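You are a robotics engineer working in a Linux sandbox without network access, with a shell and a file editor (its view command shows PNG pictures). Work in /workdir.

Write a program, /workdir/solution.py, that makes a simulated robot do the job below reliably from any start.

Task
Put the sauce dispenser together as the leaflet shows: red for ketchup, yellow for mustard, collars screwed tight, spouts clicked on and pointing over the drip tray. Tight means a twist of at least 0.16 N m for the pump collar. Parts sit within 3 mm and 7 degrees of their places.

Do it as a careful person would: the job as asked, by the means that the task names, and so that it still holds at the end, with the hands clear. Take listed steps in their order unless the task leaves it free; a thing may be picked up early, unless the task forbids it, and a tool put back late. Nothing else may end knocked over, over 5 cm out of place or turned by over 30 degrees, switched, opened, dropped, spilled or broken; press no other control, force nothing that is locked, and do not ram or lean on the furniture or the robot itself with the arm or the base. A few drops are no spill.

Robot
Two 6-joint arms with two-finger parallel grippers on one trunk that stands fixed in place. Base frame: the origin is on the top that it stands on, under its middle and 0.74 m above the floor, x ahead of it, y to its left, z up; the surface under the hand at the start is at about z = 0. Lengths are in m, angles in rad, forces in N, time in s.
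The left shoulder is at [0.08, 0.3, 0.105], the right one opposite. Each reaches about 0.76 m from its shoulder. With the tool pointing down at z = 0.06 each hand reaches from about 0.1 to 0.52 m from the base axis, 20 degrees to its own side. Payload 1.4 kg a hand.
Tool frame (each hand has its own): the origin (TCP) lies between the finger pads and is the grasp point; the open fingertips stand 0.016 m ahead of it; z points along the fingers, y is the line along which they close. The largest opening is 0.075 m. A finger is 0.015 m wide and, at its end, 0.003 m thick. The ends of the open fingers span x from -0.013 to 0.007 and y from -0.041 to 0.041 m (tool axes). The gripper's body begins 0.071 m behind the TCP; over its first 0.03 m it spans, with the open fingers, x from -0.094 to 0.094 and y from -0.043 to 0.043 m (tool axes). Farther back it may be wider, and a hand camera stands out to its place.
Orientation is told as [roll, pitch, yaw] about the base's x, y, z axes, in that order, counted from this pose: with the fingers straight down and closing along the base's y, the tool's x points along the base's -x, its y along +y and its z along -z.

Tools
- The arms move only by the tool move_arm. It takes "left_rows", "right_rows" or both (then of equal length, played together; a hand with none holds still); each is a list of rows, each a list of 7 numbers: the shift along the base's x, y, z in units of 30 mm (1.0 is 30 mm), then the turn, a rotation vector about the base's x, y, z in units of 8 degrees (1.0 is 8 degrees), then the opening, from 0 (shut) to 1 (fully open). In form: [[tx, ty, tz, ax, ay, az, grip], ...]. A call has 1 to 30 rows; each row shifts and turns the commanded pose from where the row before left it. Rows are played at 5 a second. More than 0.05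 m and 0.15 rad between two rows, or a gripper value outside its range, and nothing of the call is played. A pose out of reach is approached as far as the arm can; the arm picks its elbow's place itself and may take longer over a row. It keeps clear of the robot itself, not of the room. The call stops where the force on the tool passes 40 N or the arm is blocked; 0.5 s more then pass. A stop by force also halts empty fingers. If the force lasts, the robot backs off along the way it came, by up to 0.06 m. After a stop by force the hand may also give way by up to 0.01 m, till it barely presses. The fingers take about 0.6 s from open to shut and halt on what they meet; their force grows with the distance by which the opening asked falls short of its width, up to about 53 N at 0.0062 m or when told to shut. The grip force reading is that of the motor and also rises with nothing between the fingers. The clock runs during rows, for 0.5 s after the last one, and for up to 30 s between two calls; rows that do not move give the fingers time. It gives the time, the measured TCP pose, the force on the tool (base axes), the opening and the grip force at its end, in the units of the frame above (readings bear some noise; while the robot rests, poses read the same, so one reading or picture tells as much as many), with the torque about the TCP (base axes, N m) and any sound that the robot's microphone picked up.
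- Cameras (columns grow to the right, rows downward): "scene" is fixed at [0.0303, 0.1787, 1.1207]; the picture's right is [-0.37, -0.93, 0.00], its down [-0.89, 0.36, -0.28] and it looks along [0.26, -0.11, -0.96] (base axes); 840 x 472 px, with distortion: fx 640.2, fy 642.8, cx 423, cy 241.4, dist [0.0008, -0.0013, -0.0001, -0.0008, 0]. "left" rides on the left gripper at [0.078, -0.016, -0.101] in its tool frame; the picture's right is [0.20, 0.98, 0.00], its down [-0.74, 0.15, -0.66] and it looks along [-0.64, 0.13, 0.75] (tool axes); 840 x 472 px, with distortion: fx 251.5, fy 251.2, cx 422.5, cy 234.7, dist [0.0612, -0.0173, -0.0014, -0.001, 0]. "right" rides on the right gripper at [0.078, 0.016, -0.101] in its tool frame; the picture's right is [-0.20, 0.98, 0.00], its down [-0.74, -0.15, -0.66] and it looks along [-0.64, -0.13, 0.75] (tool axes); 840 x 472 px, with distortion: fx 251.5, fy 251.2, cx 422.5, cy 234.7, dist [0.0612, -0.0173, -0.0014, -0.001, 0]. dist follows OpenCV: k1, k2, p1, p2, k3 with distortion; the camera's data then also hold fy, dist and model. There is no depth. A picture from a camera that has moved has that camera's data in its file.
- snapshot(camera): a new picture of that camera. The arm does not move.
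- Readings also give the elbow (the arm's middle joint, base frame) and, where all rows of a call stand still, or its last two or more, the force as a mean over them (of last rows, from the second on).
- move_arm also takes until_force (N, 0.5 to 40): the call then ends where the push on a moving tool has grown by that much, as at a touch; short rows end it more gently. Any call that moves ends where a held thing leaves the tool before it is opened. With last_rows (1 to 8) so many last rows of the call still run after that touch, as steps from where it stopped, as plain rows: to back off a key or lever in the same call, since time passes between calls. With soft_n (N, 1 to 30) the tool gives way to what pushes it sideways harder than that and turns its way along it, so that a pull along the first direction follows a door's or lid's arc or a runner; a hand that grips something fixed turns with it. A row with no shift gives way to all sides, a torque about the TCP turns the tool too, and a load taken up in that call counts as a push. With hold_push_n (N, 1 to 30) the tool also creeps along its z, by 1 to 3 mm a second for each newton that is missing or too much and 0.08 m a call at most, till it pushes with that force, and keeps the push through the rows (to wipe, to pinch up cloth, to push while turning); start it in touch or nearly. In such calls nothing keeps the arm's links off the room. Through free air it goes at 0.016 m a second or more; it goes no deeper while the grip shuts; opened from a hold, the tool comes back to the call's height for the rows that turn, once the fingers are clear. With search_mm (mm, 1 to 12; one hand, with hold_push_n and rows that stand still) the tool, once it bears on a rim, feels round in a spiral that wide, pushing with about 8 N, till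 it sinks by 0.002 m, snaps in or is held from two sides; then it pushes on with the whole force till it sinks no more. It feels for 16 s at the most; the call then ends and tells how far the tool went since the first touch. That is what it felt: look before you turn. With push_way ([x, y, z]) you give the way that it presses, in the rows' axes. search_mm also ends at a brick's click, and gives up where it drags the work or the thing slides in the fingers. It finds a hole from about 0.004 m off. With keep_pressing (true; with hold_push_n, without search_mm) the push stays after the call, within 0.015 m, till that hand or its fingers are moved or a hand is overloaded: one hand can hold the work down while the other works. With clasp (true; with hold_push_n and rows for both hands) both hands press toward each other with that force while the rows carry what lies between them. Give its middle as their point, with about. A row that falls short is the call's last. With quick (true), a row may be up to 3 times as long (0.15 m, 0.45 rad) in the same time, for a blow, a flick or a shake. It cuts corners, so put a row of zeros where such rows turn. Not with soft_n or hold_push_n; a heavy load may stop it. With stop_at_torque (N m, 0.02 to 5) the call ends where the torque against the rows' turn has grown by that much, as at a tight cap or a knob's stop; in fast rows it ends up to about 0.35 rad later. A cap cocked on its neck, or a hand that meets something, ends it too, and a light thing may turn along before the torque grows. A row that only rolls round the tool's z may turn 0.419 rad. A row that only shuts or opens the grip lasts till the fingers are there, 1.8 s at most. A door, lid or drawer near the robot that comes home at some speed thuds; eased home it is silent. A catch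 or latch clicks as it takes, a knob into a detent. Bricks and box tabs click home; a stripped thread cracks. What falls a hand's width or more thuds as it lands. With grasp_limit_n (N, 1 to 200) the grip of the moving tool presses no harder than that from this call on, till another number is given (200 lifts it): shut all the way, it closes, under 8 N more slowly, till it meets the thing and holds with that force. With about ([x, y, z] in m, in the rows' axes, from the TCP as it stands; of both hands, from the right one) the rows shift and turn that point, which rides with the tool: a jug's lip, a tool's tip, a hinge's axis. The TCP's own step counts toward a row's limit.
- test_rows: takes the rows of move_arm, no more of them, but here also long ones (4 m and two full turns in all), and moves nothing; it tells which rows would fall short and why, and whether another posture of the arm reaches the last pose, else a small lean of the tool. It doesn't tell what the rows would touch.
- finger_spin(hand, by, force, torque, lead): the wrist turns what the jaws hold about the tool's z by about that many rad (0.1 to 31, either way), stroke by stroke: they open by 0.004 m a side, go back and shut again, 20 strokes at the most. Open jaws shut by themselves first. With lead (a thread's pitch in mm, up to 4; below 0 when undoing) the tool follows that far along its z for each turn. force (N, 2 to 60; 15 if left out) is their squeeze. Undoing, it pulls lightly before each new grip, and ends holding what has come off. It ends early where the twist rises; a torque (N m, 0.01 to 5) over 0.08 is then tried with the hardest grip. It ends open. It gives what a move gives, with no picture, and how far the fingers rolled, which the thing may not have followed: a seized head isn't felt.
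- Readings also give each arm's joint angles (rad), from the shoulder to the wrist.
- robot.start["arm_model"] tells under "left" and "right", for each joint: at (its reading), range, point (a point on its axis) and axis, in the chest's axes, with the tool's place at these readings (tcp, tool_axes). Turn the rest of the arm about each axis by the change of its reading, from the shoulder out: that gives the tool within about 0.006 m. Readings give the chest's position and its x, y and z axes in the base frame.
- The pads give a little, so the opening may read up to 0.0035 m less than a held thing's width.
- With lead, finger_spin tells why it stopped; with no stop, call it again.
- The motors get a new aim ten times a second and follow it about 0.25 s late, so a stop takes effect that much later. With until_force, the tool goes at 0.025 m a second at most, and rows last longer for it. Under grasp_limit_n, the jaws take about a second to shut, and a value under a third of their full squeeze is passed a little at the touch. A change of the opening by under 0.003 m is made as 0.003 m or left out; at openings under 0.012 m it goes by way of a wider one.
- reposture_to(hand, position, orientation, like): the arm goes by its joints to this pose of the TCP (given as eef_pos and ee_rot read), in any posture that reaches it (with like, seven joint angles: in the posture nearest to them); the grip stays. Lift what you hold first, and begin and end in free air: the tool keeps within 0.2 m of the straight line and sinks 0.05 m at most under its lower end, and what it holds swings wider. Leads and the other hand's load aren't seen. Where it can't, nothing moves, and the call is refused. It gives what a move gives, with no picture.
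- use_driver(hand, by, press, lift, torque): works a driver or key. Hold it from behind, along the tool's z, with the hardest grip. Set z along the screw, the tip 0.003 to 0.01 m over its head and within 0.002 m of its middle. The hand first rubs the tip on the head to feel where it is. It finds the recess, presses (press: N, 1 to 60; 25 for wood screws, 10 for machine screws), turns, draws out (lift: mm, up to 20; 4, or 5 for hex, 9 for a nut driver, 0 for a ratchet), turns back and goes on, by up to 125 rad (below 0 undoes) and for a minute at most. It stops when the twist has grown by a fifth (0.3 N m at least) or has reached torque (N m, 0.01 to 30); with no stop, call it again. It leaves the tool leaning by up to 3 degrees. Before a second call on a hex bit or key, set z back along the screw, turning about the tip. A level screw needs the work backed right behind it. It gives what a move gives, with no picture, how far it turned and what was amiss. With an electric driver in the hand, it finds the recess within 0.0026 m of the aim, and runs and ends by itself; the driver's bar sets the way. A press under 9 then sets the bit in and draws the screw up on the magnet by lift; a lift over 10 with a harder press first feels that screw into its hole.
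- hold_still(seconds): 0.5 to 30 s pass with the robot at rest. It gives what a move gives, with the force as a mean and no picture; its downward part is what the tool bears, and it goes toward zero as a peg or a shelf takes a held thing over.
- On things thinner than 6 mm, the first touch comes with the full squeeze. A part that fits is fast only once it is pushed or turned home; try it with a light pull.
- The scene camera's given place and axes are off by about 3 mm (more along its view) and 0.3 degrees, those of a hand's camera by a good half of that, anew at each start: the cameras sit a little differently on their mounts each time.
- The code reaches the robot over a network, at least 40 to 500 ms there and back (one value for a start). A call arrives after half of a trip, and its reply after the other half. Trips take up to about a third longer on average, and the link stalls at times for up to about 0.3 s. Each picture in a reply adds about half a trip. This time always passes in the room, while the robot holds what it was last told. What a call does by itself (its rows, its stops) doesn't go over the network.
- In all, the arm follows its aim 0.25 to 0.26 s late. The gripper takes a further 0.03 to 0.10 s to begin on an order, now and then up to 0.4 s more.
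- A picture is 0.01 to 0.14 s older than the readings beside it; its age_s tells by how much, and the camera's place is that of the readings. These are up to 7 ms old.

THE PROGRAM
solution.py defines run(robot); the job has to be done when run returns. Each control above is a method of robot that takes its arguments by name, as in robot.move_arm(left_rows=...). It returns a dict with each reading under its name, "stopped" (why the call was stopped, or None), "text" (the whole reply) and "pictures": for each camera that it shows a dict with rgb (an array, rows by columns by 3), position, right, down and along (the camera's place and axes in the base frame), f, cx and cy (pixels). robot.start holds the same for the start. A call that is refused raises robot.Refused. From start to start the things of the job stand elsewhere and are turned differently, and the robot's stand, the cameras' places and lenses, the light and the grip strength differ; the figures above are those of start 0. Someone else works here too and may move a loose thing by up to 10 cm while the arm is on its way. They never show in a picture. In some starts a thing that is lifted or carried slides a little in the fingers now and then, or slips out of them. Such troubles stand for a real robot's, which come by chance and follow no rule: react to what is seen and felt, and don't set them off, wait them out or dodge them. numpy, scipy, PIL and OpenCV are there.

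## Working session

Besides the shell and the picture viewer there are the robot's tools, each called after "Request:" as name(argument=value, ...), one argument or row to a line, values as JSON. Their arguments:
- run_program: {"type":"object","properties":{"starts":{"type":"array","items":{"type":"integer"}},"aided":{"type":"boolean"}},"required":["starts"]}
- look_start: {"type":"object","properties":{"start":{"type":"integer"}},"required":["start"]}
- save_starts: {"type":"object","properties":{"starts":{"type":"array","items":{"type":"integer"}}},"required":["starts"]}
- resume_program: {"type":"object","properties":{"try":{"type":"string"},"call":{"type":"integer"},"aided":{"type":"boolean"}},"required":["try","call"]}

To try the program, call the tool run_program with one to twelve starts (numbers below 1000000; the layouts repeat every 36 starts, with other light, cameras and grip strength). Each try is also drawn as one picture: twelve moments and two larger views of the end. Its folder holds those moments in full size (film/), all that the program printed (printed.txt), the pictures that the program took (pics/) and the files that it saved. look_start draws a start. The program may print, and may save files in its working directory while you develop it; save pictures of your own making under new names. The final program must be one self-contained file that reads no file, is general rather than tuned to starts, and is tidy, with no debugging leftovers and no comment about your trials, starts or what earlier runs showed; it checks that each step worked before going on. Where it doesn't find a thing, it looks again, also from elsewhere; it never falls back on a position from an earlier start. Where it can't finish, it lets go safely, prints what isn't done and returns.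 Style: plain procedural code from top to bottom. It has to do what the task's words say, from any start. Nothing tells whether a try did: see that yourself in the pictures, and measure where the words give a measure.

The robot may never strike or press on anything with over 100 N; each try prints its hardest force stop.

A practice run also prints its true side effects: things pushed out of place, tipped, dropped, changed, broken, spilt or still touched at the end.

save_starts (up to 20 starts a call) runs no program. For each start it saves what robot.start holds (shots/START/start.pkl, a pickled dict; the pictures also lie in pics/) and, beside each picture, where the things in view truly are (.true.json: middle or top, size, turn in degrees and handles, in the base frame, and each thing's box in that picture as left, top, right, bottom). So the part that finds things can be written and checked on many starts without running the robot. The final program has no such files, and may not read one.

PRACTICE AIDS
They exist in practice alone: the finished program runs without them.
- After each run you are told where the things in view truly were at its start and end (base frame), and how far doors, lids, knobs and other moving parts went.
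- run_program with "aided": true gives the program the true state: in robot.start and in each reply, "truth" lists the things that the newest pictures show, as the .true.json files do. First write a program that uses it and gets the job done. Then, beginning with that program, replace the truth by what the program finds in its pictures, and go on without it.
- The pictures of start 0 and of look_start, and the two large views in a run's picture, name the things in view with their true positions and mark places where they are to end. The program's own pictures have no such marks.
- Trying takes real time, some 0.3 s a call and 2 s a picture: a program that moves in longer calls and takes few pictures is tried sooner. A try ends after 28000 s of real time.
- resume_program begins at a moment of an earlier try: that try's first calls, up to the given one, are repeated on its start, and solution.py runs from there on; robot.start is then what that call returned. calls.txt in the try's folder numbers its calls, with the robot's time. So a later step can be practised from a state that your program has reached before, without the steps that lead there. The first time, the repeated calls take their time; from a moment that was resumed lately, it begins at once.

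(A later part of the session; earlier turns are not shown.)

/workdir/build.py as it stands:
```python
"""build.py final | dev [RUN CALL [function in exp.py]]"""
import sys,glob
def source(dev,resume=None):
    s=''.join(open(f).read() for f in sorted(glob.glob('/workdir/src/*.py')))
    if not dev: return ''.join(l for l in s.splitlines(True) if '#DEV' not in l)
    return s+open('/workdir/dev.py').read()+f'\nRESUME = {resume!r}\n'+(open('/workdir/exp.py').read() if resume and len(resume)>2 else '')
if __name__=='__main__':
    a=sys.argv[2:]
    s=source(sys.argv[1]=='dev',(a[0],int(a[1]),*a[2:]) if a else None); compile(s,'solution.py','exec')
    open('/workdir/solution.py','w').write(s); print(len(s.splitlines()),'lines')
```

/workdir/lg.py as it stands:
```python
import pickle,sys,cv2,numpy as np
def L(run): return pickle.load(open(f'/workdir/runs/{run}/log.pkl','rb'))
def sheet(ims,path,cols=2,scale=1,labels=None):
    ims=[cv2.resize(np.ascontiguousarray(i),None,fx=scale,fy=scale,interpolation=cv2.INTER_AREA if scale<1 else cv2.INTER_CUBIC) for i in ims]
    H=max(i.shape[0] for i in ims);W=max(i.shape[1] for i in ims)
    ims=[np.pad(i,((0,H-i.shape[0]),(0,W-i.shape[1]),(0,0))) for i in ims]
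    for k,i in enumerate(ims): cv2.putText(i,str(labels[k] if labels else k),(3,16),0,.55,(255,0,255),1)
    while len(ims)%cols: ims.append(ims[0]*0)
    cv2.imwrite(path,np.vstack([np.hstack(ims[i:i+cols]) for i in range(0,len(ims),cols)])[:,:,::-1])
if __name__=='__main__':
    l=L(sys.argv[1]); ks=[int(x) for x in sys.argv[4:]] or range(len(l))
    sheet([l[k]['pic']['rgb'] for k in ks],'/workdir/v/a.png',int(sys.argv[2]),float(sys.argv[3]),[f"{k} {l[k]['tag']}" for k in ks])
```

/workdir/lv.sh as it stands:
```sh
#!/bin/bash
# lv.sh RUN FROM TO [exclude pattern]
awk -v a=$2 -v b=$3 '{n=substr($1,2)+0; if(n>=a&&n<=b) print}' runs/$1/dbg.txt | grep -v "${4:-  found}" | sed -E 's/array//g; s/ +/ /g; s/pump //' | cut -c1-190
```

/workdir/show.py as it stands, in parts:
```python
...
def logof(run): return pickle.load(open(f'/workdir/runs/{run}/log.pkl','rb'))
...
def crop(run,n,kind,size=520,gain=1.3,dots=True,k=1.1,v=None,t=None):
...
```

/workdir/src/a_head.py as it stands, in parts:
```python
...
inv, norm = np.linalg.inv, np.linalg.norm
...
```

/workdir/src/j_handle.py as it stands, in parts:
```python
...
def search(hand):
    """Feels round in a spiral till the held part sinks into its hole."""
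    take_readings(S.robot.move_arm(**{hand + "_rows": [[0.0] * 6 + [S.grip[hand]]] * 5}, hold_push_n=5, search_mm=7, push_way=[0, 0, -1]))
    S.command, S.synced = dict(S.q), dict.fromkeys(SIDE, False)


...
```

Request:
run_program(
  starts=[1,2,5,6,8,9,10,21],
  aided=true,
)

```text
start 1: the program ran to its end; ended at 1210 s after 831 calls; force stops 0; side effects: none; picture: runs/022_start1/film.png
truly, at the start (base frame, m): sauce dispenser middle [0.203, -0.05, 0.052], turned 3.0 degrees; drip tray middle [0.489, 0.21, 0.011], turned -96.0 degrees; pump barrel middle [0.4, -0.025, 0.049], turned -90.0 degrees; valve ball middle [0.473, -0.127, 0.01], turned 130.0 degrees; pump spring middle [0.21, 0.142, 0.02], turned -147.0 degrees; pump plunger middle [0.318, -0.433, 0.04], turned -14.0 degrees; pump barrel middle [0.484, 0.025, 0.049], turned 82.0 degrees; valve ball middle [0.392, -0.307, 0.01], turned 149.0 degrees; pump spring middle [0.513, -0.06, 0.02], turned 76.0 degrees; pump plunger middle [0.413, 0.087, 0.04], turned -171.0 degrees; pump spout middle [0.335, 0.185, 0.015], turned 62.0 degrees; pump collar middle [0.395, -0.125, 0.02], turned 44.0 degrees; pump spout middle [0.198, -0.236, 0.015], turned -32.0 degrees; ball rest middle [0.43, -0.31, 0.007], turned -90.0 degrees; leaflet middle [0.658, -0.066, 0.133], turned -91.0 degrees; utensil crock middle [0.69, 0.58, 0.085], turned -94.0 degrees
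truly, at the end (base frame, m): sauce dispenser middle [0.203, -0.05, 0.052], turned 3.0 degrees; drip tray middle [0.207, -0.102, 0.015], turned 3.0 degrees; pump plunger middle [0.142, -0.022, 0.135], turned 96.0 degrees; pump plunger middle [0.262, -0.015, 0.135], turned 164.0 degrees; pump collar middle [0.262, -0.015, 0.112], turned -112.0 degrees; pump spout middle [0.145, -0.057, 0.178], turned 5.0 degrees; pump collar middle [0.142, -0.022, 0.112], turned 70.0 degrees; pump spout middle [0.264, -0.05, 0.178], turned 4.0 degrees; ball rest middle [0.43, -0.31, 0.007], turned -90.0 degrees
Setback: the spring is no longer where it was
The dispenser is put together.

start 2: the program ran to its end; ended at 349 s after 253 calls; force stops 0; side effects: none; picture: runs/022_start2/film.png
truly, at the start (base frame, m): sauce dispenser middle [0.273, 0.333, 0.052], turned -92.0 degrees; drip tray middle [0.326, 0.67, 0.011], turned 89.0 degrees; pump barrel middle [0.428, 0.368, 0.049], turned 97.0 degrees; valve ball middle [0.385, -0.064, 0.01], turned 117.0 degrees; pump spring middle [0.29, 0.519, 0.02], turned -116.0 degrees; pump plunger middle [0.146, 0.418, 0.04], turned 174.0 degrees; pump barrel middle [0.47, -0.003, 0.049], turned -79.0 degrees; valve ball middle [0.28, 0.135, 0.01], turned -170.0 degrees; pump spring middle [0.402, 0.237, 0.02], turned 176.0 degrees; pump plunger middle [0.371, 0.514, 0.04], turned -26.0 degrees; pump collar middle [0.025, 0.561, 0.02], turned 24.0 degrees; pump spout middle [0.091, 0.704, 0.015], turned -69.0 degrees; pump collar middle [0.313, -0.066, 0.02], turned 34.0 degrees; pump spout middle [0.073, 0.146, 0.015], turned -114.0 degrees; leaflet middle [0.623, 0.328, 0.133], turned -90.0 degrees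; yellow mustard refill middle [0.63, -0.3, 0.13], turned -85.0 degrees
truly, at the end (base frame, m): sauce dispenser middle [0.273, 0.333, 0.052], turned -92.0 degrees; drip tray middle [0.198, 0.001, 0.011], turned 44.0 degrees; pump barrel middle [0.428, 0.368, 0.049], turned 97.0 degrees; valve ball middle [0.385, -0.064, 0.01], turned 117.0 degrees; pump spring middle [0.29, 0.519, 0.02], turned -116.0 degrees; pump plunger middle [0.146, 0.418, 0.04], turned 174.0 degrees; pump barrel middle [0.47, -0.003, 0.049], turned -79.0 degrees; valve ball middle [0.28, 0.135, 0.01], turned -170.0 degrees; pump spring middle [0.402, 0.237, 0.02], turned 176.0 degrees; pump plunger middle [0.371, 0.514, 0.04], turned -26.0 degrees; pump collar middle [0.025, 0.561, 0.02], turned 24.0 degrees; pump spout middle [0.091, 0.704, 0.015], turned -69.0 degrees; pump collar middle [0.313, -0.066, 0.02], turned 34.0 degrees; pump spout middle [0.073, 0.146, 0.015], turned -114.0 degrees
Setback: no free way for the arm
Setback: no free way for the arm
Setback: no free way for the arm
Setback: no free way for the arm
Setback: no free way for the arm
Setback: no free way for the arm
Setback: no free way for the arm
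Setback: no free way for the arm
Setback: the tray has been moved
Not done: tray (front), barrel (red), barrel (yellow), ball (red), ball (yellow), spring (red), spring (yellow), plunger (red), plunger (yellow), collar (red), collar (yellow), spout (red), spout (yellow)

start 5: the program ran to its end; ended at 288 s after 243 calls; force stops 0; side effects: none; picture: runs/022_start5/film.png
truly, at the start (base frame, m): sauce dispenser middle [0.375, 0.015, 0.052], turned -89.0 degrees; drip tray middle [0.485, 0.363, 0.011], turned -168.0 degrees; pump barrel middle [0.249, 0.229, 0.049], turned -66.0 degrees; valve ball middle [0.475, -0.147, 0.01], turned -148.0 degrees; pump spring middle [0.481, 0.272, 0.02], turned -44.0 degrees; pump plunger middle [0.267, -0.263, 0.04], turned 170.0 degrees; pump barrel middle [0.38, -0.176, 0.049], turned 31.0 degrees; valve ball middle [0.527, 0.049, 0.01], turned -119.0 degrees; pump spring middle [0.252, -0.039, 0.02], turned -98.0 degrees; pump plunger middle [0.172, 0.153, 0.04], turned -47.0 degrees; pump collar middle [0.424, 0.198, 0.02], turned -176.0 degrees; pump spout middle [0.519, 0.131, 0.015], turned 2.0 degrees; pump collar middle [0.277, -0.397, 0.02], turned -173.0 degrees; pump spout middle [0.523, -0.033, 0.015], turned 0.0 degrees; ball rest middle [0.48, -0.26, 0.007], turned -90.0 degrees; leaflet middle [0.686, 0.05, 0.133], turned -86.0 degrees
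truly, at the end (base frame, m): sauce dispenser middle [0.375, 0.015, 0.052], turned -89.0 degrees; drip tray middle [0.322, 0.013, 0.015], turned 91.0 degrees; pump barrel middle [0.405, 0.076, 0.078], turned -108.0 degrees; pump spring middle [0.481, 0.272, 0.02], turned -44.0 degrees; pump plunger middle [0.267, -0.263, 0.04], turned 170.0 degrees; pump barrel middle [0.407, -0.045, 0.078], turned 47.0 degrees; valve ball middle [0.527, 0.049, 0.01], turned -119.0 degrees; pump spring middle [0.252, -0.039, 0.02], turned -98.0 degrees; pump plunger middle [0.172, 0.153, 0.04], turned -47.0 degrees; pump collar middle [0.424, 0.198, 0.02], turned -176.0 degrees; pump spout middle [0.519, 0.131, 0.015], turned 2.0 degrees; pump collar middle [0.277, -0.397, 0.02], turned -173.0 degrees; pump spout middle [0.523, -0.033, 0.015], turned 0.0 degrees
Setback: no hand can reach the ball
Setback: no hand can reach the ball
Setback: no hand can reach the ball
Setback: no hand can reach the ball
Setback: no hand can reach the ball
Setback: no hand can reach the ball
Setback: no hand can reach the ball
Setback: no hand can reach the ball
Not done: ball (yellow), spring (red), spring (yellow), plunger (red), plunger (yellow), collar (red), collar (yellow), spout (red), spout (yellow)

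start 6: the program ran to its end; ended at 2853 s after 1846 calls; force stops 0; side effects: none; picture: runs/022_start6/film.png
truly, at the start (base frame, m): sauce dispenser middle [0.246, 0.048, 0.052], turned -173.0 degrees; drip tray middle [0.407, 0.357, 0.011], turned -90.0 degrees; pump barrel middle [0.289, 0.331, 0.049], turned 150.0 degrees; valve ball middle [0.476, -0.208, 0.01], turned -18.0 degrees; pump spring middle [0.5, 0.231, 0.02], turned -82.0 degrees; pump plunger middle [0.521, -0.065, 0.04], turned -33.0 degrees; pump barrel middle [0.444, 0.125, 0.049], turned -75.0 degrees; valve ball middle [0.488, -0.163, 0.01], turned -6.0 degrees; pump spring middle [0.195, -0.115, 0.02], turned 40.0 degrees; pump plunger middle [0.146, 0.209, 0.04], turned -164.0 degrees; pump collar middle [0.196, 0.44, 0.02], turned -6.0 degrees; pump spout middle [0.287, 0.248, 0.015], turned -99.0 degrees; pump collar middle [0.344, -0.093, 0.02], turned -175.0 degrees; pump spout middle [0.313, -0.322, 0.015], turned -44.0 degrees; ball rest middle [0.43, -0.21, 0.007], turned -90.0 degrees; leaflet middle [0.659, 0.154, 0.133], turned -92.0 degrees
truly, at the end (base frame, m): sauce dispenser middle [0.246, 0.049, 0.052], turned -174.0 degrees; drip tray middle [0.241, 0.101, 0.015], turned -174.0 degrees; pump plunger middle [0.309, 0.024, 0.135], turned -9.0 degrees; pump plunger middle [0.189, 0.012, 0.135], turned 170.0 degrees; pump collar middle [0.309, 0.024, 0.112], turned -163.0 degrees; pump spout middle [0.304, 0.059, 0.178], turned -172.0 degrees; pump collar middle [0.189, 0.011, 0.112], turned -170.0 degrees; pump spout middle [0.185, 0.047, 0.178], turned -174.0 degrees; ball rest middle [0.419, -0.207, 0.007], turned -90.0 degrees
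Setback: the collar isn't screwed down tight
Setback: the collar isn't screwed down tight
Setback: the collar isn't screwed down tight
Setback: the collar isn't screwed down tight
Setback: the collar isn't screwed down tight
Setback: the collar is no longer where it was
The dispenser is put together.

start 8: the program ran to its end; ended at 1460 s after 1053 calls; force stops 0; side effects: none; picture: runs/022_start8/film.png
truly, at the start (base frame, m): sauce dispenser middle [0.288, 0.055, 0.052], turned 176.0 degrees; drip tray middle [0.59, 0.48, 0.011], turned -167.0 degrees; pump barrel middle [0.524, 0.17, 0.049], turned 18.0 degrees; valve ball middle [0.319, -0.265, 0.01], turned 60.0 degrees; pump spring middle [0.331, 0.403, 0.02], turned -91.0 degrees; pump plunger middle [0.561, -0.066, 0.04], turned -101.0 degrees; pump barrel middle [0.388, -0.242, 0.049], turned -22.0 degrees; valve ball middle [0.483, -0.279, 0.01], turned -173.0 degrees; pump spring middle [0.201, -0.08, 0.02], turned -140.0 degrees; pump plunger middle [0.469, 0.228, 0.04], turned 178.0 degrees; pump collar middle [0.246, 0.393, 0.02], turned -24.0 degrees; pump spout middle [0.166, 0.222, 0.015], turned 6.0 degrees; pump collar middle [0.384, -0.136, 0.02], turned -5.0 degrees; pump spout middle [0.489, 0.019, 0.015], turned 53.0 degrees; ball rest middle [0.48, -0.16, 0.007], turned -90.0 degrees; leaflet middle [0.703, 0.171, 0.133], turned -90.0 degrees
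truly, at the end (base frame, m): sauce dispenser middle [0.288, 0.055, 0.052], turned 176.0 degrees; drip tray middle [0.293, 0.107, 0.015], turned 176.0 degrees; pump plunger middle [0.346, 0.02, 0.135], turned -87.0 degrees; pump plunger middle [0.226, 0.027, 0.135], turned 125.0 degrees; pump collar middle [0.226, 0.027, 0.112], turned -149.0 degrees; pump spout middle [0.349, 0.055, 0.178], turned 175.0 degrees; pump collar middle [0.346, 0.02, 0.112], turned 4.0 degrees; pump spout middle [0.229, 0.062, 0.178], turned 176.0 degrees
Setback: the barrel slipped out of the fingers
The dispenser is put together.

start 9: the program ran to its end; ended at 4077 s after 2052 calls; force stops 0; side effects: none; picture: runs/022_start9/film.png
truly, at the start (base frame, m): sauce dispenser middle [0.344, 0.056, 0.052], turned 14.0 degrees; drip tray middle [0.566, 0.318, 0.011], turned -75.0 degrees; pump barrel middle [0.15, 0.141, 0.049], turned -152.0 degrees; valve ball middle [0.33, -0.265, 0.01], turned 40.0 degrees; pump spring middle [0.36, 0.223, 0.02], turned 6.0 degrees; pump plunger middle [0.45, -0.177, 0.04], turned -121.0 degrees; pump barrel middle [0.526, 0.085, 0.049], turned -111.0 degrees; valve ball middle [0.263, -0.237, 0.01], turned -92.0 degrees; pump spring middle [0.504, 0.019, 0.02], turned -3.0 degrees; pump plunger middle [0.266, 0.311, 0.04], turned 129.0 degrees; pump collar middle [0.441, 0.283, 0.02], turned 165.0 degrees; pump spout middle [0.274, 0.416, 0.015], turned -173.0 degrees; pump collar middle [0.531, -0.103, 0.02], turned 55.0 degrees; pump spout middle [0.281, -0.155, 0.015], turned 27.0 degrees; ball rest middle [0.48, -0.26, 0.007], turned -90.0 degrees; leaflet middle [0.699, -0.022, 0.133], turned -88.0 degrees
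truly, at the end (base frame, m): sauce dispenser middle [0.344, 0.056, 0.052], turned 13.0 degrees; drip tray middle [0.355, 0.005, 0.015], turned 13.0 degrees; pump plunger middle [0.278, 0.073, 0.135], turned -76.0 degrees; pump barrel middle [0.394, 0.101, 0.078], turned -122.0 degrees; pump plunger middle [0.395, 0.102, 0.135], turned 48.0 degrees; pump collar middle [0.278, 0.073, 0.112], turned 105.0 degrees; pump spout middle [0.274, 0.416, 0.015], turned -173.0 degrees; pump collar middle [0.531, -0.103, 0.02], turned 55.0 degrees; pump spout middle [0.281, -0.155, 0.015], turned 27.0 degrees
Setback: the collar won't go into its place
Setback: the collar won't go into its place
Setback: the collar isn't screwed down tight
Setback: the collar isn't screwed down tight
Setback: the collar isn't screwed down tight
Setback: the collar isn't screwed down tight
Setback: the collar isn't screwed down tight
Setback: the collar isn't screwed down tight
Not done: collar (red), collar (yellow), spout (red), spout (yellow)

start 10: the program ran to its end; ended at 868 s after 558 calls; force stops 0; side effects: none; picture: runs/022_start10/film.png
truly, at the start (base frame, m): sauce dispenser middle [0.303, 0.05, 0.052], turned -178.0 degrees; drip tray middle [0.519, 0.19, 0.011], turned -96.0 degrees; pump barrel middle [0.48, 0.028, 0.049], turned 20.0 degrees; valve ball middle [0.527, -0.142, 0.01], turned -170.0 degrees; pump spring middle [0.336, 0.281, 0.02], turned -175.0 degrees; pump plunger middle [0.548, -0.263, 0.04], turned 65.0 degrees; pump barrel middle [0.465, -0.131, 0.049], turned -110.0 degrees; valve ball middle [0.236, -0.185, 0.01], turned -29.0 degrees; pump spring middle [0.559, -0.069, 0.02], turned -20.0 degrees; pump plunger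 middle [0.36, 0.333, 0.04], turned 44.0 degrees; pump collar middle [0.533, 0.435, 0.02], turned 53.0 degrees; pump spout middle [0.236, 0.228, 0.015], turned 165.0 degrees; pump collar middle [0.367, -0.253, 0.02], turned -113.0 degrees; pump spout middle [0.406, -0.452, 0.015], turned 106.0 degrees; ball rest middle [0.48, -0.26, 0.007], turned -90.0 degrees; leaflet middle [0.702, 0.061, 0.133], turned -89.0 degrees
truly, at the end (base frame, m): sauce dispenser middle [0.303, 0.05, 0.052], turned -178.0 degrees; drip tray middle [0.303, 0.104, 0.019], turned -178.0 degrees; pump barrel middle [0.244, 0.017, 0.078], turned -10.0 degrees; pump plunger middle [0.364, 0.018, 0.135], turned 111.0 degrees; pump barrel middle [0.364, 0.019, 0.078], turned -78.0 degrees; pump spring middle [0.26, 0.1, 0.024], turned -77.0 degrees; pump plunger middle [0.244, 0.017, 0.095], turned -13.0 degrees; pump collar middle [0.533, 0.435, 0.02], turned 53.0 degrees; pump spout middle [0.236, 0.228, 0.015], turned 165.0 degrees; pump collar middle [0.367, -0.253, 0.02], turned -113.0 degrees; pump spout middle [0.406, -0.452, 0.015], turned 106.0 degrees
Setback: the plunger isn't in its place
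Setback: the fingers missed the plunger
Setback: the plunger is nowhere to be seen
Setback: the plunger is nowhere to be seen
Setback: the plunger is nowhere to be seen
Setback: the plunger is nowhere to be seen
Setback: the plunger is nowhere to be seen
Setback: the plunger is nowhere to be seen
Not done: plunger (yellow), collar (red), collar (yellow), spout (red), spout (yellow)

start 21: the program ran to its end; ended at 1422 s after 970 calls; force stops 0; side effects: none; picture: runs/022_start21/film.png
truly, at the start (base frame, m): sauce dispenser middle [0.317, 0.068, 0.052], turned -91.0 degrees; drip tray middle [0.469, 0.403, 0.011], turned 102.0 degrees; pump barrel middle [0.15, 0.023, 0.049], turned -12.0 degrees; valve ball middle [0.448, -0.044, 0.01], turned 118.0 degrees; pump spring middle [0.192, 0.181, 0.02], turned 172.0 degrees; pump plunger middle [0.323, -0.182, 0.04], turned -66.0 degrees; pump barrel middle [0.408, -0.111, 0.049], turned -60.0 degrees; valve ball middle [0.515, -0.234, 0.01], turned -29.0 degrees; pump spring middle [0.439, 0.239, 0.02], turned 16.0 degrees; pump plunger middle [0.444, 0.13, 0.04], turned -131.0 degrees; pump collar middle [0.138, 0.42, 0.02], turned -161.0 degrees; pump spout middle [0.25, 0.293, 0.015], turned 177.0 degrees; pump collar middle [0.217, -0.119, 0.02], turned 94.0 degrees; pump spout middle [0.462, -0.323, 0.015], turned 95.0 degrees; ball rest middle [0.43, -0.21, 0.007], turned -90.0 degrees; leaflet middle [0.658, 0.093, 0.133], turned -92.0 degrees
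truly, at the end (base frame, m): sauce dispenser middle [0.317, 0.068, 0.052], turned -91.0 degrees; drip tray middle [0.266, 0.069, 0.015], turned 89.0 degrees; pump plunger middle [0.35, 0.127, 0.135], turned -37.0 degrees; pump plunger middle [0.348, 0.007, 0.135], turned -147.0 degrees; pump collar middle [0.348, 0.008, 0.112], turned 132.0 degrees; pump spout middle [0.314, 0.128, 0.178], turned -91.0 degrees; pump collar middle [0.35, 0.128, 0.112], turned 124.0 degrees; pump spout middle [0.313, 0.008, 0.178], turned -91.0 degrees; ball rest middle [0.43, -0.21, 0.007], turned -90.0 degrees
Setback: the hand can't get to the plunger
Setback: no free way for the arm
The dispenser is put together.
```

```bash
cd /workdir && grep -n "SCREW\|SETBACK\|  collar\|DONE collar\|seated.*collar" runs/022_start6/dbg.txt | sed -E 's/array//g; s/ +/ /g; s/pump //' | cut -c1-150 | awk 'NR<22 || /SCREW|SETBACK|DONE|seated/'; echo; grep -n "SCREW\|SETBACK\|  collar\|DONE collar\|seated.*collar" runs/022_start9/dbg.txt | sed -E 's/array//g; s/ +/ /g; s/pump //' | cut -c1-150 | awk 'NR<16 || /SCREW|SETBACK|DONE|seated/'
```

```text
142:[418 476s] seated 0.7 [ 0.597 0.019 -0.819 0.281 0.816 0. ] bear 0.73 [ 0.024 0.264 0.791 0.003 -0.027 -0.248] ('collar', [0.309, 0.023, 0.121], -
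143:[418 476s] SCREW left 12 [-295. -175.] 1.74
144:[421 479s] collar 0.72 9.4 bear 0.76 ('collar', [0.309, 0.023, 0.121], -155.0, 0, [0.101, 0.141])
145:[426 486s] collar 0.66 9.0 bear 0.87 ('collar', [0.309, 0.023, 0.121], -155.0, 0, [0.101, 0.141])
149:[452 542s] collar 0.63 6.2 bear 0.95 ('collar', [0.309, 0.023, 0.118], -151.0, 0, [0.098, 0.138])
153:[478 598s] collar 0.66 3.2 bear 0.98 ('collar', [0.309, 0.023, 0.115], -148.0, 0, [0.095, 0.135])
159:[513 663s] collar 0.64 0.1 bear 0.95 ('collar', [0.309, 0.023, 0.112], -146.0, 0, [0.092, 0.132])
175:[559 741s] collar 0.62 -0.0 bear 0.93 ('collar', [0.309, 0.024, 0.112], -163.0, 0, [0.092, 0.132])
186:[603 812s] collar 0.65 -0.1 bear 0.93 ('collar', [0.309, 0.024, 0.112], -163.0, 0, [0.092, 0.132])
190:[617 835s] SETBACK the collar isn't screwed down tight
191:[617 835s] SCREW left 12 [-295. -175.] 1.74
192:[620 838s] collar 0.67 0.4 bear 0.79 ('collar', [0.309, 0.024, 0.112], -163.0, 0, [0.092, 0.132])
193:[626 846s] collar 0.66 0.1 bear 0.95 ('collar', [0.309, 0.024, 0.112], -163.0, 0, [0.092, 0.132])
207:[667 915s] collar 0.61 0.0 bear 0.93 ('collar', [0.309, 0.024, 0.112], -163.0, 0, [0.092, 0.132])
218:[706 983s] collar 0.66 -0.1 bear 0.94 ('collar', [0.309, 0.024, 0.112], -163.0, 0, [0.092, 0.132])
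230:[745 1051s] collar 0.65 -0.1 bear 0.93 ('collar', [0.309, 0.024, 0.112], -163.0, 0, [0.092, 0.132])
242:[782 1118s] collar 0.64 -0.0 bear 0.93 ('collar', [0.309, 0.024, 0.112], -163.0, 0, [0.092, 0.132])
256:[822 1187s] collar 0.63 -0.3 bear 0.93 ('collar', [0.309, 0.024, 0.112], -163.0, 0, [0.092, 0.132])
260:[835 1210s] SETBACK the collar isn't screwed down tight
261:[835 1210s] SCREW left 12 [-295. -175.] 1.74
262:[838 1212s] collar 0.66 0.4 bear 0.80 ('collar', [0.309, 0.024, 0.112], -163.0, 0, [0.092, 0.132])
339:[1071 1602s] SETBACK the collar isn't screwed down tight
340:[1071 1602s] SCREW left 12 [-295. -175.] 1.74
416:[1301 1991s] SETBACK the collar isn't screwed down tight
417:[1301 1991s] SCREW left 12 [-295. -175.] 1.74
490:[1526 2372s] SETBACK the collar isn't screwed down tight
491:[1526 2372s] SCREW left 12 [-295. -175.] 1.74
512:[1587 2468s] DONE collar red
515:[1593 2479s] SETBACK the collar is no longer where it was
531:[1637 2522s] seated 0.67 [-0.295 -0.183 -0.443 -0.704 -0.159 -0. ] bear 0.82 [ 0.502 3.044 1.279 0.439 0.428 -0.364] ('collar', [0.189, 0.011, 0.1
532:[1637 2522s] SCREW left 12 [-315. -195.] 1.67
557:[1754 2752s] DONE collar yellow

161:[500 809s] SETBACK the collar won't go into its place
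199:[670 1050s] SETBACK the collar won't go into its place
217:[744 1165s] seated 0.81 [0.135 0.359 0.022 1.066 0.51 0. ] bear 0.82 [-0.045 -0.607 -1.222 -0.283 -0.059 0.756] ('collar', [0.278, 0.072, 0.121], 
218:[744 1165s] SCREW left 12 [-125. -5.] 1.67
219:[747 1170s] collar 0.68 9.5 bear 0.84 ('collar', [0.278, 0.072, 0.121], 105.0, 0, [0.101, 0.141])
220:[753 1181s] collar 0.64 8.9 bear 0.80 ('collar', [0.278, 0.072, 0.121], 105.0, 0, [0.101, 0.141])
224:[778 1249s] collar 0.72 5.8 bear 0.80 ('collar', [0.278, 0.072, 0.118], 112.0, 0, [0.098, 0.138])
228:[804 1318s] collar 0.72 2.8 bear 0.79 ('collar', [0.278, 0.072, 0.115], 116.0, 0, [0.095, 0.135])
234:[837 1397s] collar 0.68 -0.1 bear 0.79 ('collar', [0.278, 0.072, 0.112], 116.0, 0, [0.092, 0.132])
247:[876 1486s] collar 0.67 -0.1 bear 0.78 ('collar', [0.278, 0.072, 0.112], 105.0, 0, [0.092, 0.132])
260:[915 1575s] collar 0.65 -0.1 bear 0.76 ('collar', [0.278, 0.072, 0.112], 105.0, 0, [0.092, 0.132])
264:[929 1605s] SETBACK the collar isn't screwed down tight
265:[929 1605s] SCREW left 12 [-125. -5.] 1.68
266:[932 1609s] collar 0.68 0.8 bear 0.84 ('collar', [0.278, 0.072, 0.112], 105.0, 0, [0.092, 0.132])
267:[937 1619s] collar 0.62 -0.0 bear 0.79 ('collar', [0.278, 0.072, 0.112], 105.0, 0, [0.092, 0.132])
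331:[1145 2088s] SETBACK the collar isn't screwed down tight
332:[1145 2088s] SCREW left 12 [-125. -5.] 1.68
404:[1371 2585s] SETBACK the collar isn't screwed down tight
405:[1371 2585s] SCREW left 12 [-125. -5.] 1.68
485:[1605 3091s] SETBACK the collar isn't screwed down tight
486:[1605 3091s] SCREW left 12 [-125. -5.] 1.68
564:[1828 3578s] SETBACK the collar isn't screwed down tight
565:[1828 3578s] SCREW left 12 [-125. -5.] 1.68
640:[2051 4071s] SETBACK the collar isn't screwed down tight
```

```bash
cd /workdir && for s in 6 9 1 8 21; do echo "== $s"; grep "twist\|stroke\|DONE collar\|SCREW" runs/022_start$s/dbg.txt | sed -E 's/\[[0-9]+ [0-9]+s\] +//; s/ +/ /g' | awk '{if($1=="twist") printf "t(%s,%s) ",$2,$3; else if($1=="stroke") printf "S%s ",$5; else printf "\n%s %s %s %s %s %s\n",$1,$2,$3,$4,$5,$6}' | head -6 | cut -c1-620; done
```

```text
== 6

SCREW left 12 [-295. -175.] 1.74
S0.1] S0.07] S0.08] S0.07] S0.14] S0.09] S0.08] t(0.061,0.11) S0.08] t(0.061,0.07) S0.32] t(0.041,0.33) t(0.037,0.32) t(0.056,0.08) S0.12] t(0.032,0.41) t(0.034,0.37) t(0.054,0.18) S0.04] t(0.038,0.32) t(0.054,0.15) S-0.04] t(0.039,0.31) t(0.052,0.18) S-0.02] t(0.045,0.23) S-0.02] t(0.045,0.2) S-0.05] t(0.047,0.17) S-0.02] 
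SCREW left 12 [-295. -175.] 1.74
t(0.034,0.34) t(0.043,0.17) t(0.037,0.3) t(0.014,0.54) S-0.02] t(0.04,0.29) t(0.058,0.14) S-0.03] t(0.054,0.09) S-0.05] t(0.045,0.18) S-0.04] t(0.045,0.21) S-0.01] t(0.037,0.33) t(0.061,0.04) S-0.01] t(0.041,0.3) t(0.051,0.26) S-0.03] t(0.048,0.14) S0.02] t(0.039,0.31) t(0.056,0.13) S0.01] t(0.044,0.16) t(0.048,0.22) S-0.04] t(0.039,0.3) t(0.049,0.17) S0.02] t(0.052,0.15) S-0.05] t(0.047,0.21) S-0.06] t(0.036,0.27) t(0.058,0.09) S-0.02] t(0.039,0.3) t(0.045,0.24) t(0.012,0.6) t(0.008,0.59) S-0.07] t(0.052,0.13) S-0.03] 
SCREW left 12 [-295. -175.] 1.74
== 9

SCREW left 12 [-125. -5.] 1.67
S0.07] S0.09] S0.06] S0.07] S0.08] S0.12] S0.08] t(0.059,0.09) S0.09] t(0.055,0.07) S0.09] t(0.059,0.06) S0.04] t(0.035,0.27) t(0.056,0.17) S0.04] t(0.04,0.27) t(0.052,0.17) S-0.08] t(0.042,0.27) t(0.046,0.29) S0.03] t(0.045,0.28) t(0.047,0.23) S-0.02] t(0.047,0.19) S0.02] t(0.053,0.15) S-0.02] 
SCREW left 12 [-125. -5.] 1.68
t(0.042,0.24) t(0.047,0.18) S-0.01] t(0.053,0.14) S-0.01] t(0.056,0.13) S-0.05] t(0.047,0.2) S-0.06] t(0.046,0.13) S0.01] t(0.045,0.21) t(0.046,0.25) S-0.02] t(0.053,0.16) S-0.02] t(0.045,0.18) t(0.047,0.21) S0.04] t(0.035,0.32) t(0.049,0.07) S0.01] t(0.048,0.17) S0.04] t(0.044,0.2) t(0.05,0.16) S-0.03] t(0.04,0.31) t(0.051,0.16) S-0.02] t(0.053,0.1) S0.01] t(0.04,0.22) t(0.051,0.19) S0.05] t(0.037,0.29) t(0.051,0.16) S0.01] t(0.04,0.28) t(0.051,0.15) S0.03] 
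SCREW left 12 [-125. -5.] 1.68
== 1

SCREW right 0 [-350. -230.] 1.64
S0.12] S0.1] S0.11] S0.07] S0.12] S0.07] t(0.052,0.08) S0.12] t(0.053,0.09) S0.09] t(0.063,0.05) S0.24] t(0.042,0.27) t(0.047,0.21) S0.2] t(0.011,0.77) t(0.005,0.74) 
DONE collar red   

SCREW right 12 [-10. 110.] 1.69
== 8

SCREW right 24 [-155. -75.] 2.34
S0.11] S0.09] S0.08] S0.1] S0.1] S0.06] S0.13] S0.12] S0.1] t(0.05,0.08) S0.11] t(0.05,0.05) S0.08] t(0.046,0.08) S0.12] t(0.044,0.07) t(0.057,0.1) S0.08] t(0.047,0.16) S0.22] t(0.008,0.68) 
DONE collar red   

SCREW left 12 [-295. -175.] 1.74
== 21

SCREW left 12 [-360. -240.] 1.72
S0.13] S0.11] S0.08] S0.08] S0.05] S0.11] S0.09] S0.04] t(0.053,0.09) S0.21] t(0.037,0.24) t(0.053,0.1) S0.05] t(0.045,0.16) S-0.05] t(0.021,0.39) t(0.033,0.28) t(0.038,0.27) t(0.014,0.45) S-0.01] t(0.042,0.22) t(0.041,0.28) t(0.014,0.55) t(0.009,0.64) S-0.01] t(0.038,0.27) t(0.04,0.25) t(0.021,0.46) t(0.005,0.63) 
DONE collar red   

SCREW right 24 [-280. -160.] 1.85
```

```bash
cd /workdir && cat > t.py <<'E'
from show import *
run=sys.argv[1]; lg=logof(run); h=sys.argv[2]
calls=[c for c in lg['calls'] if not isinstance(c[2],str)]
for n in range(int(sys.argv[3]),int(sys.argv[4])):
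    name,kw,r=calls[n]
    rows=kw.get(h+'_rows'); 
    print(n,name[:4],len(rows) if rows else '',round(rows[-1][6],2) if rows else '',kw.get('grasp_limit_n',''),'op',round(r[h+'_opening']*1000,1),'gf',r[h+'_grasp_force'],'F',r[h+'_force'],'T',r[h+'_torque'],'p',(np.array(r[h+'_eef_pos'])*1000).round(1),'roll',round(r[h+'_joint angles'][6],3),r['stopped'] or '')
E
python3 t.py 022_start6 left 517 560; cp t.py cl.py
```

```text
517 move 2 0.0 35 op 48.5 gf 32.1 F [3.1, -4.0, 2.9] T [0.1, 0.01, 0.04] p [311.3  17.5 137. ] roll 1.038 
518 move 2 0.0  op 48.5 gf 32.2 F [2.8, -5.2, 6.9] T [0.51, 0.08, 0.33] p [310.9  17.2 136.7] roll 0.998 
519 move 2 0.0  op 48.5 gf 32.2 F [1.9, -4.2, 4.7] T [0.34, 0.07, 0.32] p [310.6  16.8 137. ] roll 0.963 
520 move 2 0.0  op 48.5 gf 32.5 F [1.2, -3.5, 2.0] T [0.3, -0.14, 0.08] p [310.5  16.7 137.1] roll 0.906 
521 move 2 0.0 12 op 48.9 gf 12.5 F [1.4, -2.5, 2.9] T [0.22, 0.02, 0.04] p [310.2  16.4 137. ] roll 0.897 
522 move 25 0.0  op 29.4 gf 8.0 F [-4.8, -1.1, 0.2] T [0.02, -0.01, 0.12] p [301.7  -3.1 137.3] roll -0.995 
523 move 1 0.0  op 0.0 gf 0.1 F [-0.3, 0.6, -0.2] T [0.01, 0.03, 0.01] p [301.6 -12.5 138.4] roll -0.998 stopped in row 1 (left hand): the held thing left the tool; the commanded pose is now the measured one
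524 move 2 0.91 200 op 67.8 gf 0.0 F [1.1, -1.6, 0.7] T [0.0, 0.01, 0.02] p [302.  -12.4 138.5] roll -0.998 
525 repo    op 67.8 gf 0.1 F [-0.4, 0.5, -0.7] T [0.03, -0.01, 0.04] p [301.7 -12.6 138.4] roll -0.998 
526 move 26 0.91  op 67.8 gf 0.1 F [-1.5, 0.6, -1.3] T [-0.02, -0.02, 0.0] p [309.5  17.8 139. ] roll 0.935 
527 move 2 0.91  op 67.8 gf 0.0 F [0.3, -1.4, 0.3] T [0.0, 0.01, 0.01] p [309.6  18.5 139.2] roll 0.969 
528 move 2 0.91  op 67.8 gf 0.0 F [0.0, 0.2, -1.5] T [0.0, -0.02, 0.01] p [309.8  17.6 138.5] roll 0.998 
529 move 2 0.91  op 67.8 gf 0.0 F [1.4, -2.2, 0.3] T [0.0, 0.04, 0.0] p [310.7  17.3 139. ] roll 1.023 
530 repo    op 67.8 gf 0.0 F [0.1, 1.1, -0.3] T [-0.01, -0.03, 0.01] p [310.7  17.3 138.8] roll 1.023 
531 move 2 0.91  op 67.8 gf 0.1 F [-0.4, 1.8, -1.9] T [0.01, -0.04, 0.02] p [310.   19.3 135.5] roll 1.04 
532 move 2 0.91  op 67.8 gf 0.0 F [0.4, -0.1, -0.4] T [-0.02, 0.01, 0.0] p [310.7  18.4 136.6] roll 1.04 
533 move 2 0.91  op 67.8 gf 0.1 F [0.8, -1.0, 0.0] T [-0.02, -0.03, 0.0] p [310.7  18.  136.7] roll 1.049 
534 move 2 0.0 12 op 49.1 gf 13.2 F [0.6, 0.0, -0.2] T [-0.03, 0.01, 0.02] p [311.   16.8 136.9] roll 1.049 
535 move 2 0.0 35 op 48.7 gf 31.6 F [-0.1, -0.2, 0.0] T [-0.02, 0.06, 0.01] p [310.8  16.6 136.9] roll 1.051 
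536 move 2 0.0  op 48.5 gf 31.3 F [3.1, -4.0, 1.4] T [0.2, 0.07, 0.41] p [310.3  16.  137.2] roll 1.019 
537 move 2 0.0  op 48.3 gf 29.7 F [3.2, -3.1, 4.4] T [0.24, 0.08, 0.37] p [309.5  16.2 136.8] roll 0.984 
538 move 2 0.0  op 47.9 gf 30.9 F [1.8, -2.5, 4.9] T [0.01, 0.01, 0.18] p [310.3  15.8 136.8] roll 0.93 
539 move 2 0.0 12 op 48.1 gf 12.8 F [3.1, -3.5, 5.1] T [0.07, 0.0, 0.16] p [310.3  15.8 136.8] roll 0.93 
540 move 25 0.0  op 15.1 gf 0.7 F [0.8, -1.2, 0.2] T [0.06, 0.0, 0.04] p [323.6  -8.  139. ] roll -0.199 stopped in row 15 (left hand): the held thing left the tool; the commanded pose is now the measured one
541 repo    op 0.0 gf 0.1 F [0.9, -0.7, -0.1] T [-0.02, 0.02, 0.01] p [323.3  -9.9 139.6] roll -0.197 
542 move 1 0.0  op 0.0 gf 0.0 F [-1.1, 1.1, -0.6] T [0.02, -0.05, 0.05] p [323.3  -9.9 139.5] roll -0.197 
543 move 2 0.91 200 op 68.3 gf 0.1 F [-1.3, 1.7, -1.2] T [0.0, -0.05, 0.03] p [323.3 -10.  139.6] roll -0.197 
544 move 30 0.91  op 68.3 gf 0.0 F [1.0, 0.2, 0.2] T [0.01, 0.04, -0.04] p [309.1  18.5 138.7] roll 0.935 
545 move 2 0.91  op 68.3 gf 0.1 F [-0.5, 0.5, -0.6] T [0.0, 0.0, 0.01] p [309.7  17.9 139. ] roll 0.962 
546 move 2 0.91  op 68.3 gf 0.0 F [1.4, -1.7, 1.3] T [0.03, 0.01, -0.03] p [310.   18.5 138.6] roll 0.991 
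547 move 2 0.91  op 68.3 gf 0.0 F [1.4, -2.4, 0.8] T [0.03, 0.0, -0.01] p [310.7  18.1 138.9] roll 1.019 
548 move 2 0.0 12 op 49.1 gf 9.7 F [-0.1, 0.4, 0.5] T [0.06, 0.0, 0.01] p [311.5  17.4 138.9] roll 1.019 
549 move 2 0.0 35 op 48.5 gf 31.2 F [0.1, -0.3, -1.3] T [0.08, 0.01, 0.03] p [311.4  17.3 139. ] roll 1.019 
550 move 2 0.0  op 48.3 gf 30.1 F [0.4, -2.3, 2.6] T [0.19, 0.09, 0.32] p [310.3  16.7 138.7] roll 0.981 
551 move 2 0.0  op 47.9 gf 30.6 F [1.3, -1.8, 3.3] T [0.06, 0.04, 0.15] p [310.3  16.1 138.6] roll 0.929 
552 move 2 0.0 12 op 48.1 gf 12.7 F [2.9, -2.4, 4.0] T [0.12, -0.01, 0.11] p [310.2  16.  138.6] roll 0.927 
553 move 25 0.0  op 34.4 gf 7.3 F [0.8, -0.9, 0.7] T [0.0, 0.02, -0.04] p [321.4  -2.2 139.3] roll -0.119 stopped in row 15 (left hand): the held thing left the tool; the commanded pose is now the measured one
554 repo    op 23.7 gf 0.1 F [0.3, -1.2, 0.0] T [0.07, 0.04, 0.02] p [323.7  -4.9 140.5] roll -0.119 stopped (left hand): the held thing left the tool; the commanded pose is now the measured one
555 move 1 0.0  op 12.4 gf 0.2 F [0.8, 0.0, -0.4] T [0.04, 0.04, -0.02] p [325.9  -7.2 140.9] roll -0.119 
556 move 2 0.91 200 op 68.5 gf 0.0 F [0.4, -0.2, -0.3] T [-0.04, 0.0, 0.0] p [326.4  -7.3 141. ] roll -0.12 
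557 move 30 0.91  op 68.5 gf 0.1 F [-0.2, -0.2, 0.1] T [0.03, 0.04, -0.01] p [310.3  18.4 139. ] roll 0.935 
558 move 2 0.91  op 68.5 gf 0.0 F [-0.9, 0.2, -0.6] T [0.01, 0.01, 0.01] p [311.2  18.5 139. ] roll 0.965 Traceback (most recent call last):
  File "/workdir/t.py", line 7, in <module>
    print(n,name[:4],len(rows) if rows else '',round(rows[-1][6],2) if rows else '',kw.get('grasp_limit_n',''),'op',round(r[h+'_opening']*1000,1),'gf',r[h+'_grasp_force'],'F',r[h+'_force'],'T',r[h+'_torque'],'p',(np.array(r[h+'_eef_pos'])*1000).round(1),'roll',round(r[h+'_joint angles'][6],3),r['stopped'] or '')
                                                                                                                          ~^^^^^^^^^^^^^^
KeyError: 'left_opening'
```

```bash
cd /workdir && bash lv.sh 022_start9 340 745 "  found\|high\|lined" | cut -c1-170 | head -50; bash lv.sh 022_start9 340 400 | grep "high\|lined" | head -5
```

```text
[344 585s] miss [-0.559 -0.561 -1.197]
[347 589s] lifted 12.4 held 0.94 0.96 [ 0.389 -0.501 -0.006 -0.013 -0.348 -0.002] err [ 1.4 -0. 0.3]
[360 610s] sunk True [201.4, 196.5, 193.8] [ 0.281 -0.876 -8.316] [ 0.874 -1.012 -8.316]
[362 614s] lowered [ 0.19 0.707 -1.612] [0.3, -0.2, 1.3]
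[365 618s] seated 0.92 [ 0.147 0.561 0.295 -0.152 0.161 0. ] bear 0.83 [-0.621 -0.185 -0.523 -0.17 -0.245 0.202] ('plunger', [0.394, 0.102, 0.135], 49.0, 0, [0.095, 0.175
[365 618s] DONE plunger yellow
[366 618s] PICK collar left 1.15 tilt 24 24 at [0.443 0.283] to [0.28 0.071 0.102] 
[369 626s] loose collar 0.62 0.77 [-1.118 -1.837 0. ] err [ 1.2 -1.6 0. ]
[373 632s] loose collar 0.62 0.78 [-0.436 -0.079 0. ] err [ 0.8 -1.7 0. ]
[374 634s] miss [ 0.066 -0.22 -0.232]
[377 639s] lifted 47.1 held 0.57 0.80 [ 0.351 -0.662 0.038 -0.009 -0.113 0. ] err [ 0.8 -2.2 0.2]
[379 644s] rod [-0.071 -0.228]
[390 661s] sunk True [180.3, 176.0, 171.6] [ 0.219 -0.356 -9.156] [ 1.016 -0.983 -9.156]
[400 675s] sunk False [151.7, 151.7, 151.4] [-0.191 0.125 2.242] [0.515 0.141 2.242]
[412 691s] sunk False [154.0, 152.1, 152.0, 151.8] [-1.02 0.835 2.617] [-0.758 0.898 2.617]
[424 707s] sunk False [153.5, 152.1, 152.0, 151.8] [-1.221 1.858 2.597] [-1.039 1.632 2.597]
[441 730s] sunk False [153.9, 152.1, 151.9, 151.7] [-3.134 1.174 2.468] [-3.005 1.108 2.468]
[452 745s] sunk False [152.6, 151.3, 151.2, 151.0] [-1.191 0.036 1.764] [-1.129 -0.437 1.764]
[463 760s] sunk False [154.3, 152.1, 152.0, 151.8] [0.682 0.994 2.596] [1.158 1.107 2.596]
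[475 776s] sunk False [153.9, 151.9, 151.7, 151.5] [-1.834 -1.422 2.28 ] [-1.12 -1.088 2.28 ]
[487 792s] sunk False [155.4, 152.7, 152.5, 152.2] [-0.893 1.553 2.832] [-0.239 2.151 2.832]
[498 807s] sunk False [153.4, 152.2, 152.1, 151.9] [-0.788 2.041 2.718] [-0.643 2.153 2.718]
[500 809s] SETBACK the collar won't go into its place
[511 831s] set down [44.3, 41.7, 41.5, 41.3] [0.358 0.24 0. ]
[514 834s] PICK collar left 1.19 tilt 24 24 at [0.358 0.24 ] to [0.28 0.071 0.102] 
[517 839s] loose collar 0.59 0.78 [1.005 0.405 0. ] err [ 0.7 -0.3 0. ]
[520 843s] loose collar 0.53 0.78 [-0.043 -1.037 0. ] err [ 0.7 -1.3 0. ]
[521 846s] miss [ 0.855 -0.403 0.995]
[524 850s] lifted 47.4 held 0.63 0.85 [-0.18 -0.526 -0.3 0.47 0.638 -0.011] err [ 0.9 -2. -0.3]
[526 856s] rod [0.032 0.1 ]
[535 870s] sunk True [183.0, 180.0, 177.7, 173.7, 168.9] [ -0.186 0.303 -11.013] [ 1.599 -0.645 -11.013]
[547 886s] sunk False [150.5, 150.3, 150.0] [-0.283 0.259 1.679] [ 0.389 -0.237 1.679]
[558 901s] sunk False [152.0, 150.6, 150.5, 150.4] [-0.412 1.775 1.93 ] [0.139 1.137 1.93 ]
[569 916s] sunk False [152.2, 150.6, 150.4, 150.3] [-0.904 2.525 1.883] [-0.389 2.317 1.883]
[581 932s] sunk False [152.1, 150.2, 150.1, 149.8] [-2.203 0.953 -3.408] [-1.548 0.157 -3.408]
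[604 962s] sunk False [150.8, 150.3, 150.3] [-0.409 2.358 1.564] [0.087 1.876 1.564]
[625 990s] sunk False [151.6, 150.4, 150.3, 150.1] [-2.792 0.492 1.6 ] [-2.337 0.808 1.6 ]
[637 1006s] sunk False [151.6, 150.4, 150.3, 150.1] [-1.23 2.677 2.003] [-0.239 2.675 2.003]
[656 1032s] sunk False [152.0, 150.2, 150.0, 149.9] [-0.142 -1.191 1.463] [ 0.387 -1.292 1.463]
[668 1048s] sunk False [151.9, 150.2, 150.0, 150.0] [-3.057 1.642 1.455] [-2.363 1.593 1.455]
[670 1050s] SETBACK the collar won't go into its place
[684 1076s] set down [47.2, 44.3, 41.4, 41.0, 40.8] [0.277 0.241 0. ]
[687 1080s] PICK collar left 1.44 tilt 35 35 at [0.277 0.241] to [0.28 0.071 0.102] 
[690 1085s] loose collar 0.61 0.76 [ 1.248 -0.177 0. ] err [ 2.7 -0.3 0. ]
[693 1090s] loose collar 0.59 0.78 [-1.022 -0.379 0. ] err [ 1.7 -0.7 0. ]
[694 1092s] miss [-0.139 -0.419 -0.076]
[697 1096s] lifted 47.1 held 0.59 0.89 [ 1.031 -0.249 -0.147 -0.224 0.188 0.002] err [ 2.1 -0.7 -0.1]
[699 1102s] rod [-0.03 -0.202]
[709 1117s] sunk True [178.8, 174.2, 169.7] [ 0.195 0.177 -10.525] [ 1.311 -0.653 -10.525]
[724 1138s] sunk False [150.9, 150.6, 150.6] [ 0.385 -0.706 2.026] [ 0.344 -0.543 2.026]
[349 594s] high bear 0.78 [-0.75 -1.067 -0.249 -0.161 -0.228 0.029] held 0.98 0.98 [-0.332 0.047 0.278 0.228 0.458 0.006] rel (([0.8, 0.2, 0.8]), 1) aim [0. 0. 0.]
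[356 603s] lined 1 3 0.9 bear 0.76 [-0.739 -0.259 -0.338 -0.122 -0.154 0.037] held 0.98 0.97 [-0.262 -0.005 0.219 0.291 0.546 -0.003] rel (([ 0.5, -0.6, -0.2]), 1)
[379 644s] high bear 0.80 [-0.404 -1.92 -0.124 -0.114 -0.345 0.646] held 0.78 0.84 [ 0.04 -0.099 -0.141 0.396 0.283 -0.001] rel (([1.4, 1.3, 0.9]), 1) aim [0. 0. 0.]
[386 654s] lined 1 2 0.5 bear 0.77 [ 0.038 -0.672 -0.073 -0.126 -0.161 0.432] held 0.76 0.80 [-0.184 0.038 0.156 -0.026 -0.068 -0.001] rel (([0.2, 1.1, 0.2]), 1)
[390 661s] high bear 0.77 [ 0.038 -0.672 -0.073 -0.126 -0.161 0.432] held 0.76 0.80 [-0.184 0.038 0.156 -0.026 -0.068 -0.001] rel (([ 1.2, -0.2, -12.2]), 1) aim [0. 0. 0.]
```

```bash
cd /workdir && python3 - <<'E'
import re,glob
for f in sorted(glob.glob('runs/022_*/dbg.txt')):
    kind=None; out=[]
    for l in open(f):
        m=re.search(r'PICK (\w+) (\w+) \S+ tilt (\d+) (\d+)',l)
        if m: kind=m[1]; out.append(f'\n {kind[:4]} {m[2][0]}{m[4]}') if kind in('collar','spout') else 0
        if kind not in('collar','spout'): continue
        m=re.search(r'lined (\d+) (\d+) .* rel \(array\(\[(.*?)\]\), (\d+)',l)
        if m: rel=m[3].replace(' ','')+'/'+m[4]
        m=re.search(r'sunk (True|False) \[.*?\] \[(.*?)\] \[(.*?)\]',l)
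        if m: out.append(f"{m[1][0]}({','.join('%.1f'%float(x) for x in m[3].split())})")
    if 'start9' not in f: print(f,*out)
E
python3 show.py 022_start9 | tr ' ' '\n' | awk -F: '$1>380&&$1<420' | tr '\n' ' '; python3 - <<'E'
import sys; sys.path.insert(0,'/workdir')
from show import *
lg=logof('022_start9'); ms=[m for m in lg['views'] if 385<m['n']<430 and m['tag']=='hover'][:4]
sheet([crop('022_start9',m['n'],'collar',420,1.6,i%2==0,2.2) for i,m in enumerate(ms)],'/workdir/v/a.png',4,1,[m['n'] for m in ms])
for m in ms: print([(t['name'],t['centre'],t['tilt'],t['foot_top_z']) for t in m['truth'] if norm(np.array(t['centre'][:2])-[.278,.073])<.02])
E
```

```text
runs/022_start1/dbg.txt 
 coll r24 T(0.9,1.5,-9.6) F(0.5,-0.2,1.7) T(-0.9,-0.8,-2.7) 
 coll l35 T(1.2,-1.5,-8.2) F(0.5,-0.0,-0.6) T(-0.3,0.1,-5.7) 
 spou l24 T(0.3,-2.1,-7.5) 
 spou l24 T(0.9,-1.8,-8.8)
runs/022_start10/dbg.txt
runs/022_start2/dbg.txt
runs/022_start21/dbg.txt 
 coll l24 T(1.1,-0.4,-7.3) F(0.6,-0.2,1.0) T(-0.6,0.9,-4.1) 
 coll l35 
 coll l35 T(0.6,-0.3,-10.8) F(-0.0,-0.2,2.7) T(-1.0,0.9,-3.5) 
 spou l24 T(1.4,-0.9,-7.5) 
 spou r0 
 spou r24 T(1.6,1.5,-10.4)
runs/022_start5/dbg.txt
runs/022_start6/dbg.txt 
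 coll l24 T(1.4,-1.1,-8.1) T(0.0,-0.4,-5.1) 
 coll r24 
 coll r24 T(0.1,1.2,-10.4) T(-0.3,-0.2,-7.1) 
 spou l24 T(0.5,-1.6,-6.7) 
 spou r35 T(1.3,1.5,-7.5)
runs/022_start8/dbg.txt 
 coll r35 T(0.4,0.7,-7.8) F(-0.5,-0.4,-2.7) F(1.7,0.1,3.3) F(-0.8,-0.4,-3.1) F(1.6,1.3,2.8) T(-1.2,-0.7,-3.5) 
 coll l24 T(1.0,-1.5,-9.9) F(0.5,-0.2,0.6) T(-0.1,-0.2,-7.9) 
 spou l35 
 spou l24 T(1.2,-1.2,-7.1) 
 spou l12 
 spou l24 T(1.3,-2.3,-8.6)
386:hover 396:hover 407:hover 419:hover [('pump barrel', [0.277, 0.071, 0.078], 0, [0.029, 0.126]), ('pump plunger', [0.278, 0.07, 0.135], 0, [0.095, 0.175]), ('pump collar', [0.278, 0.071, 0.162], 1, [0.141, 0.183])]
[('pump barrel', [0.277, 0.072, 0.078], 0, [0.029, 0.126]), ('pump plunger', [0.278, 0.071, 0.135], 0, [0.095, 0.175]), ('pump collar', [0.278, 0.072, 0.131], 1, [0.11, 0.152])]
[('pump barrel', [0.277, 0.072, 0.078], 0, [0.029, 0.126]), ('pump plunger', [0.277, 0.072, 0.135], 1, [0.095, 0.175]), ('pump collar', [0.277, 0.073, 0.136], 1, [0.115, 0.157])]
[('pump barrel', [0.277, 0.072, 0.078], 0, [0.029, 0.126]), ('pump plunger', [0.277, 0.072, 0.135], 1, [0.095, 0.175]), ('pump collar', [0.277, 0.073, 0.135], 1, [0.114, 0.156])]
```

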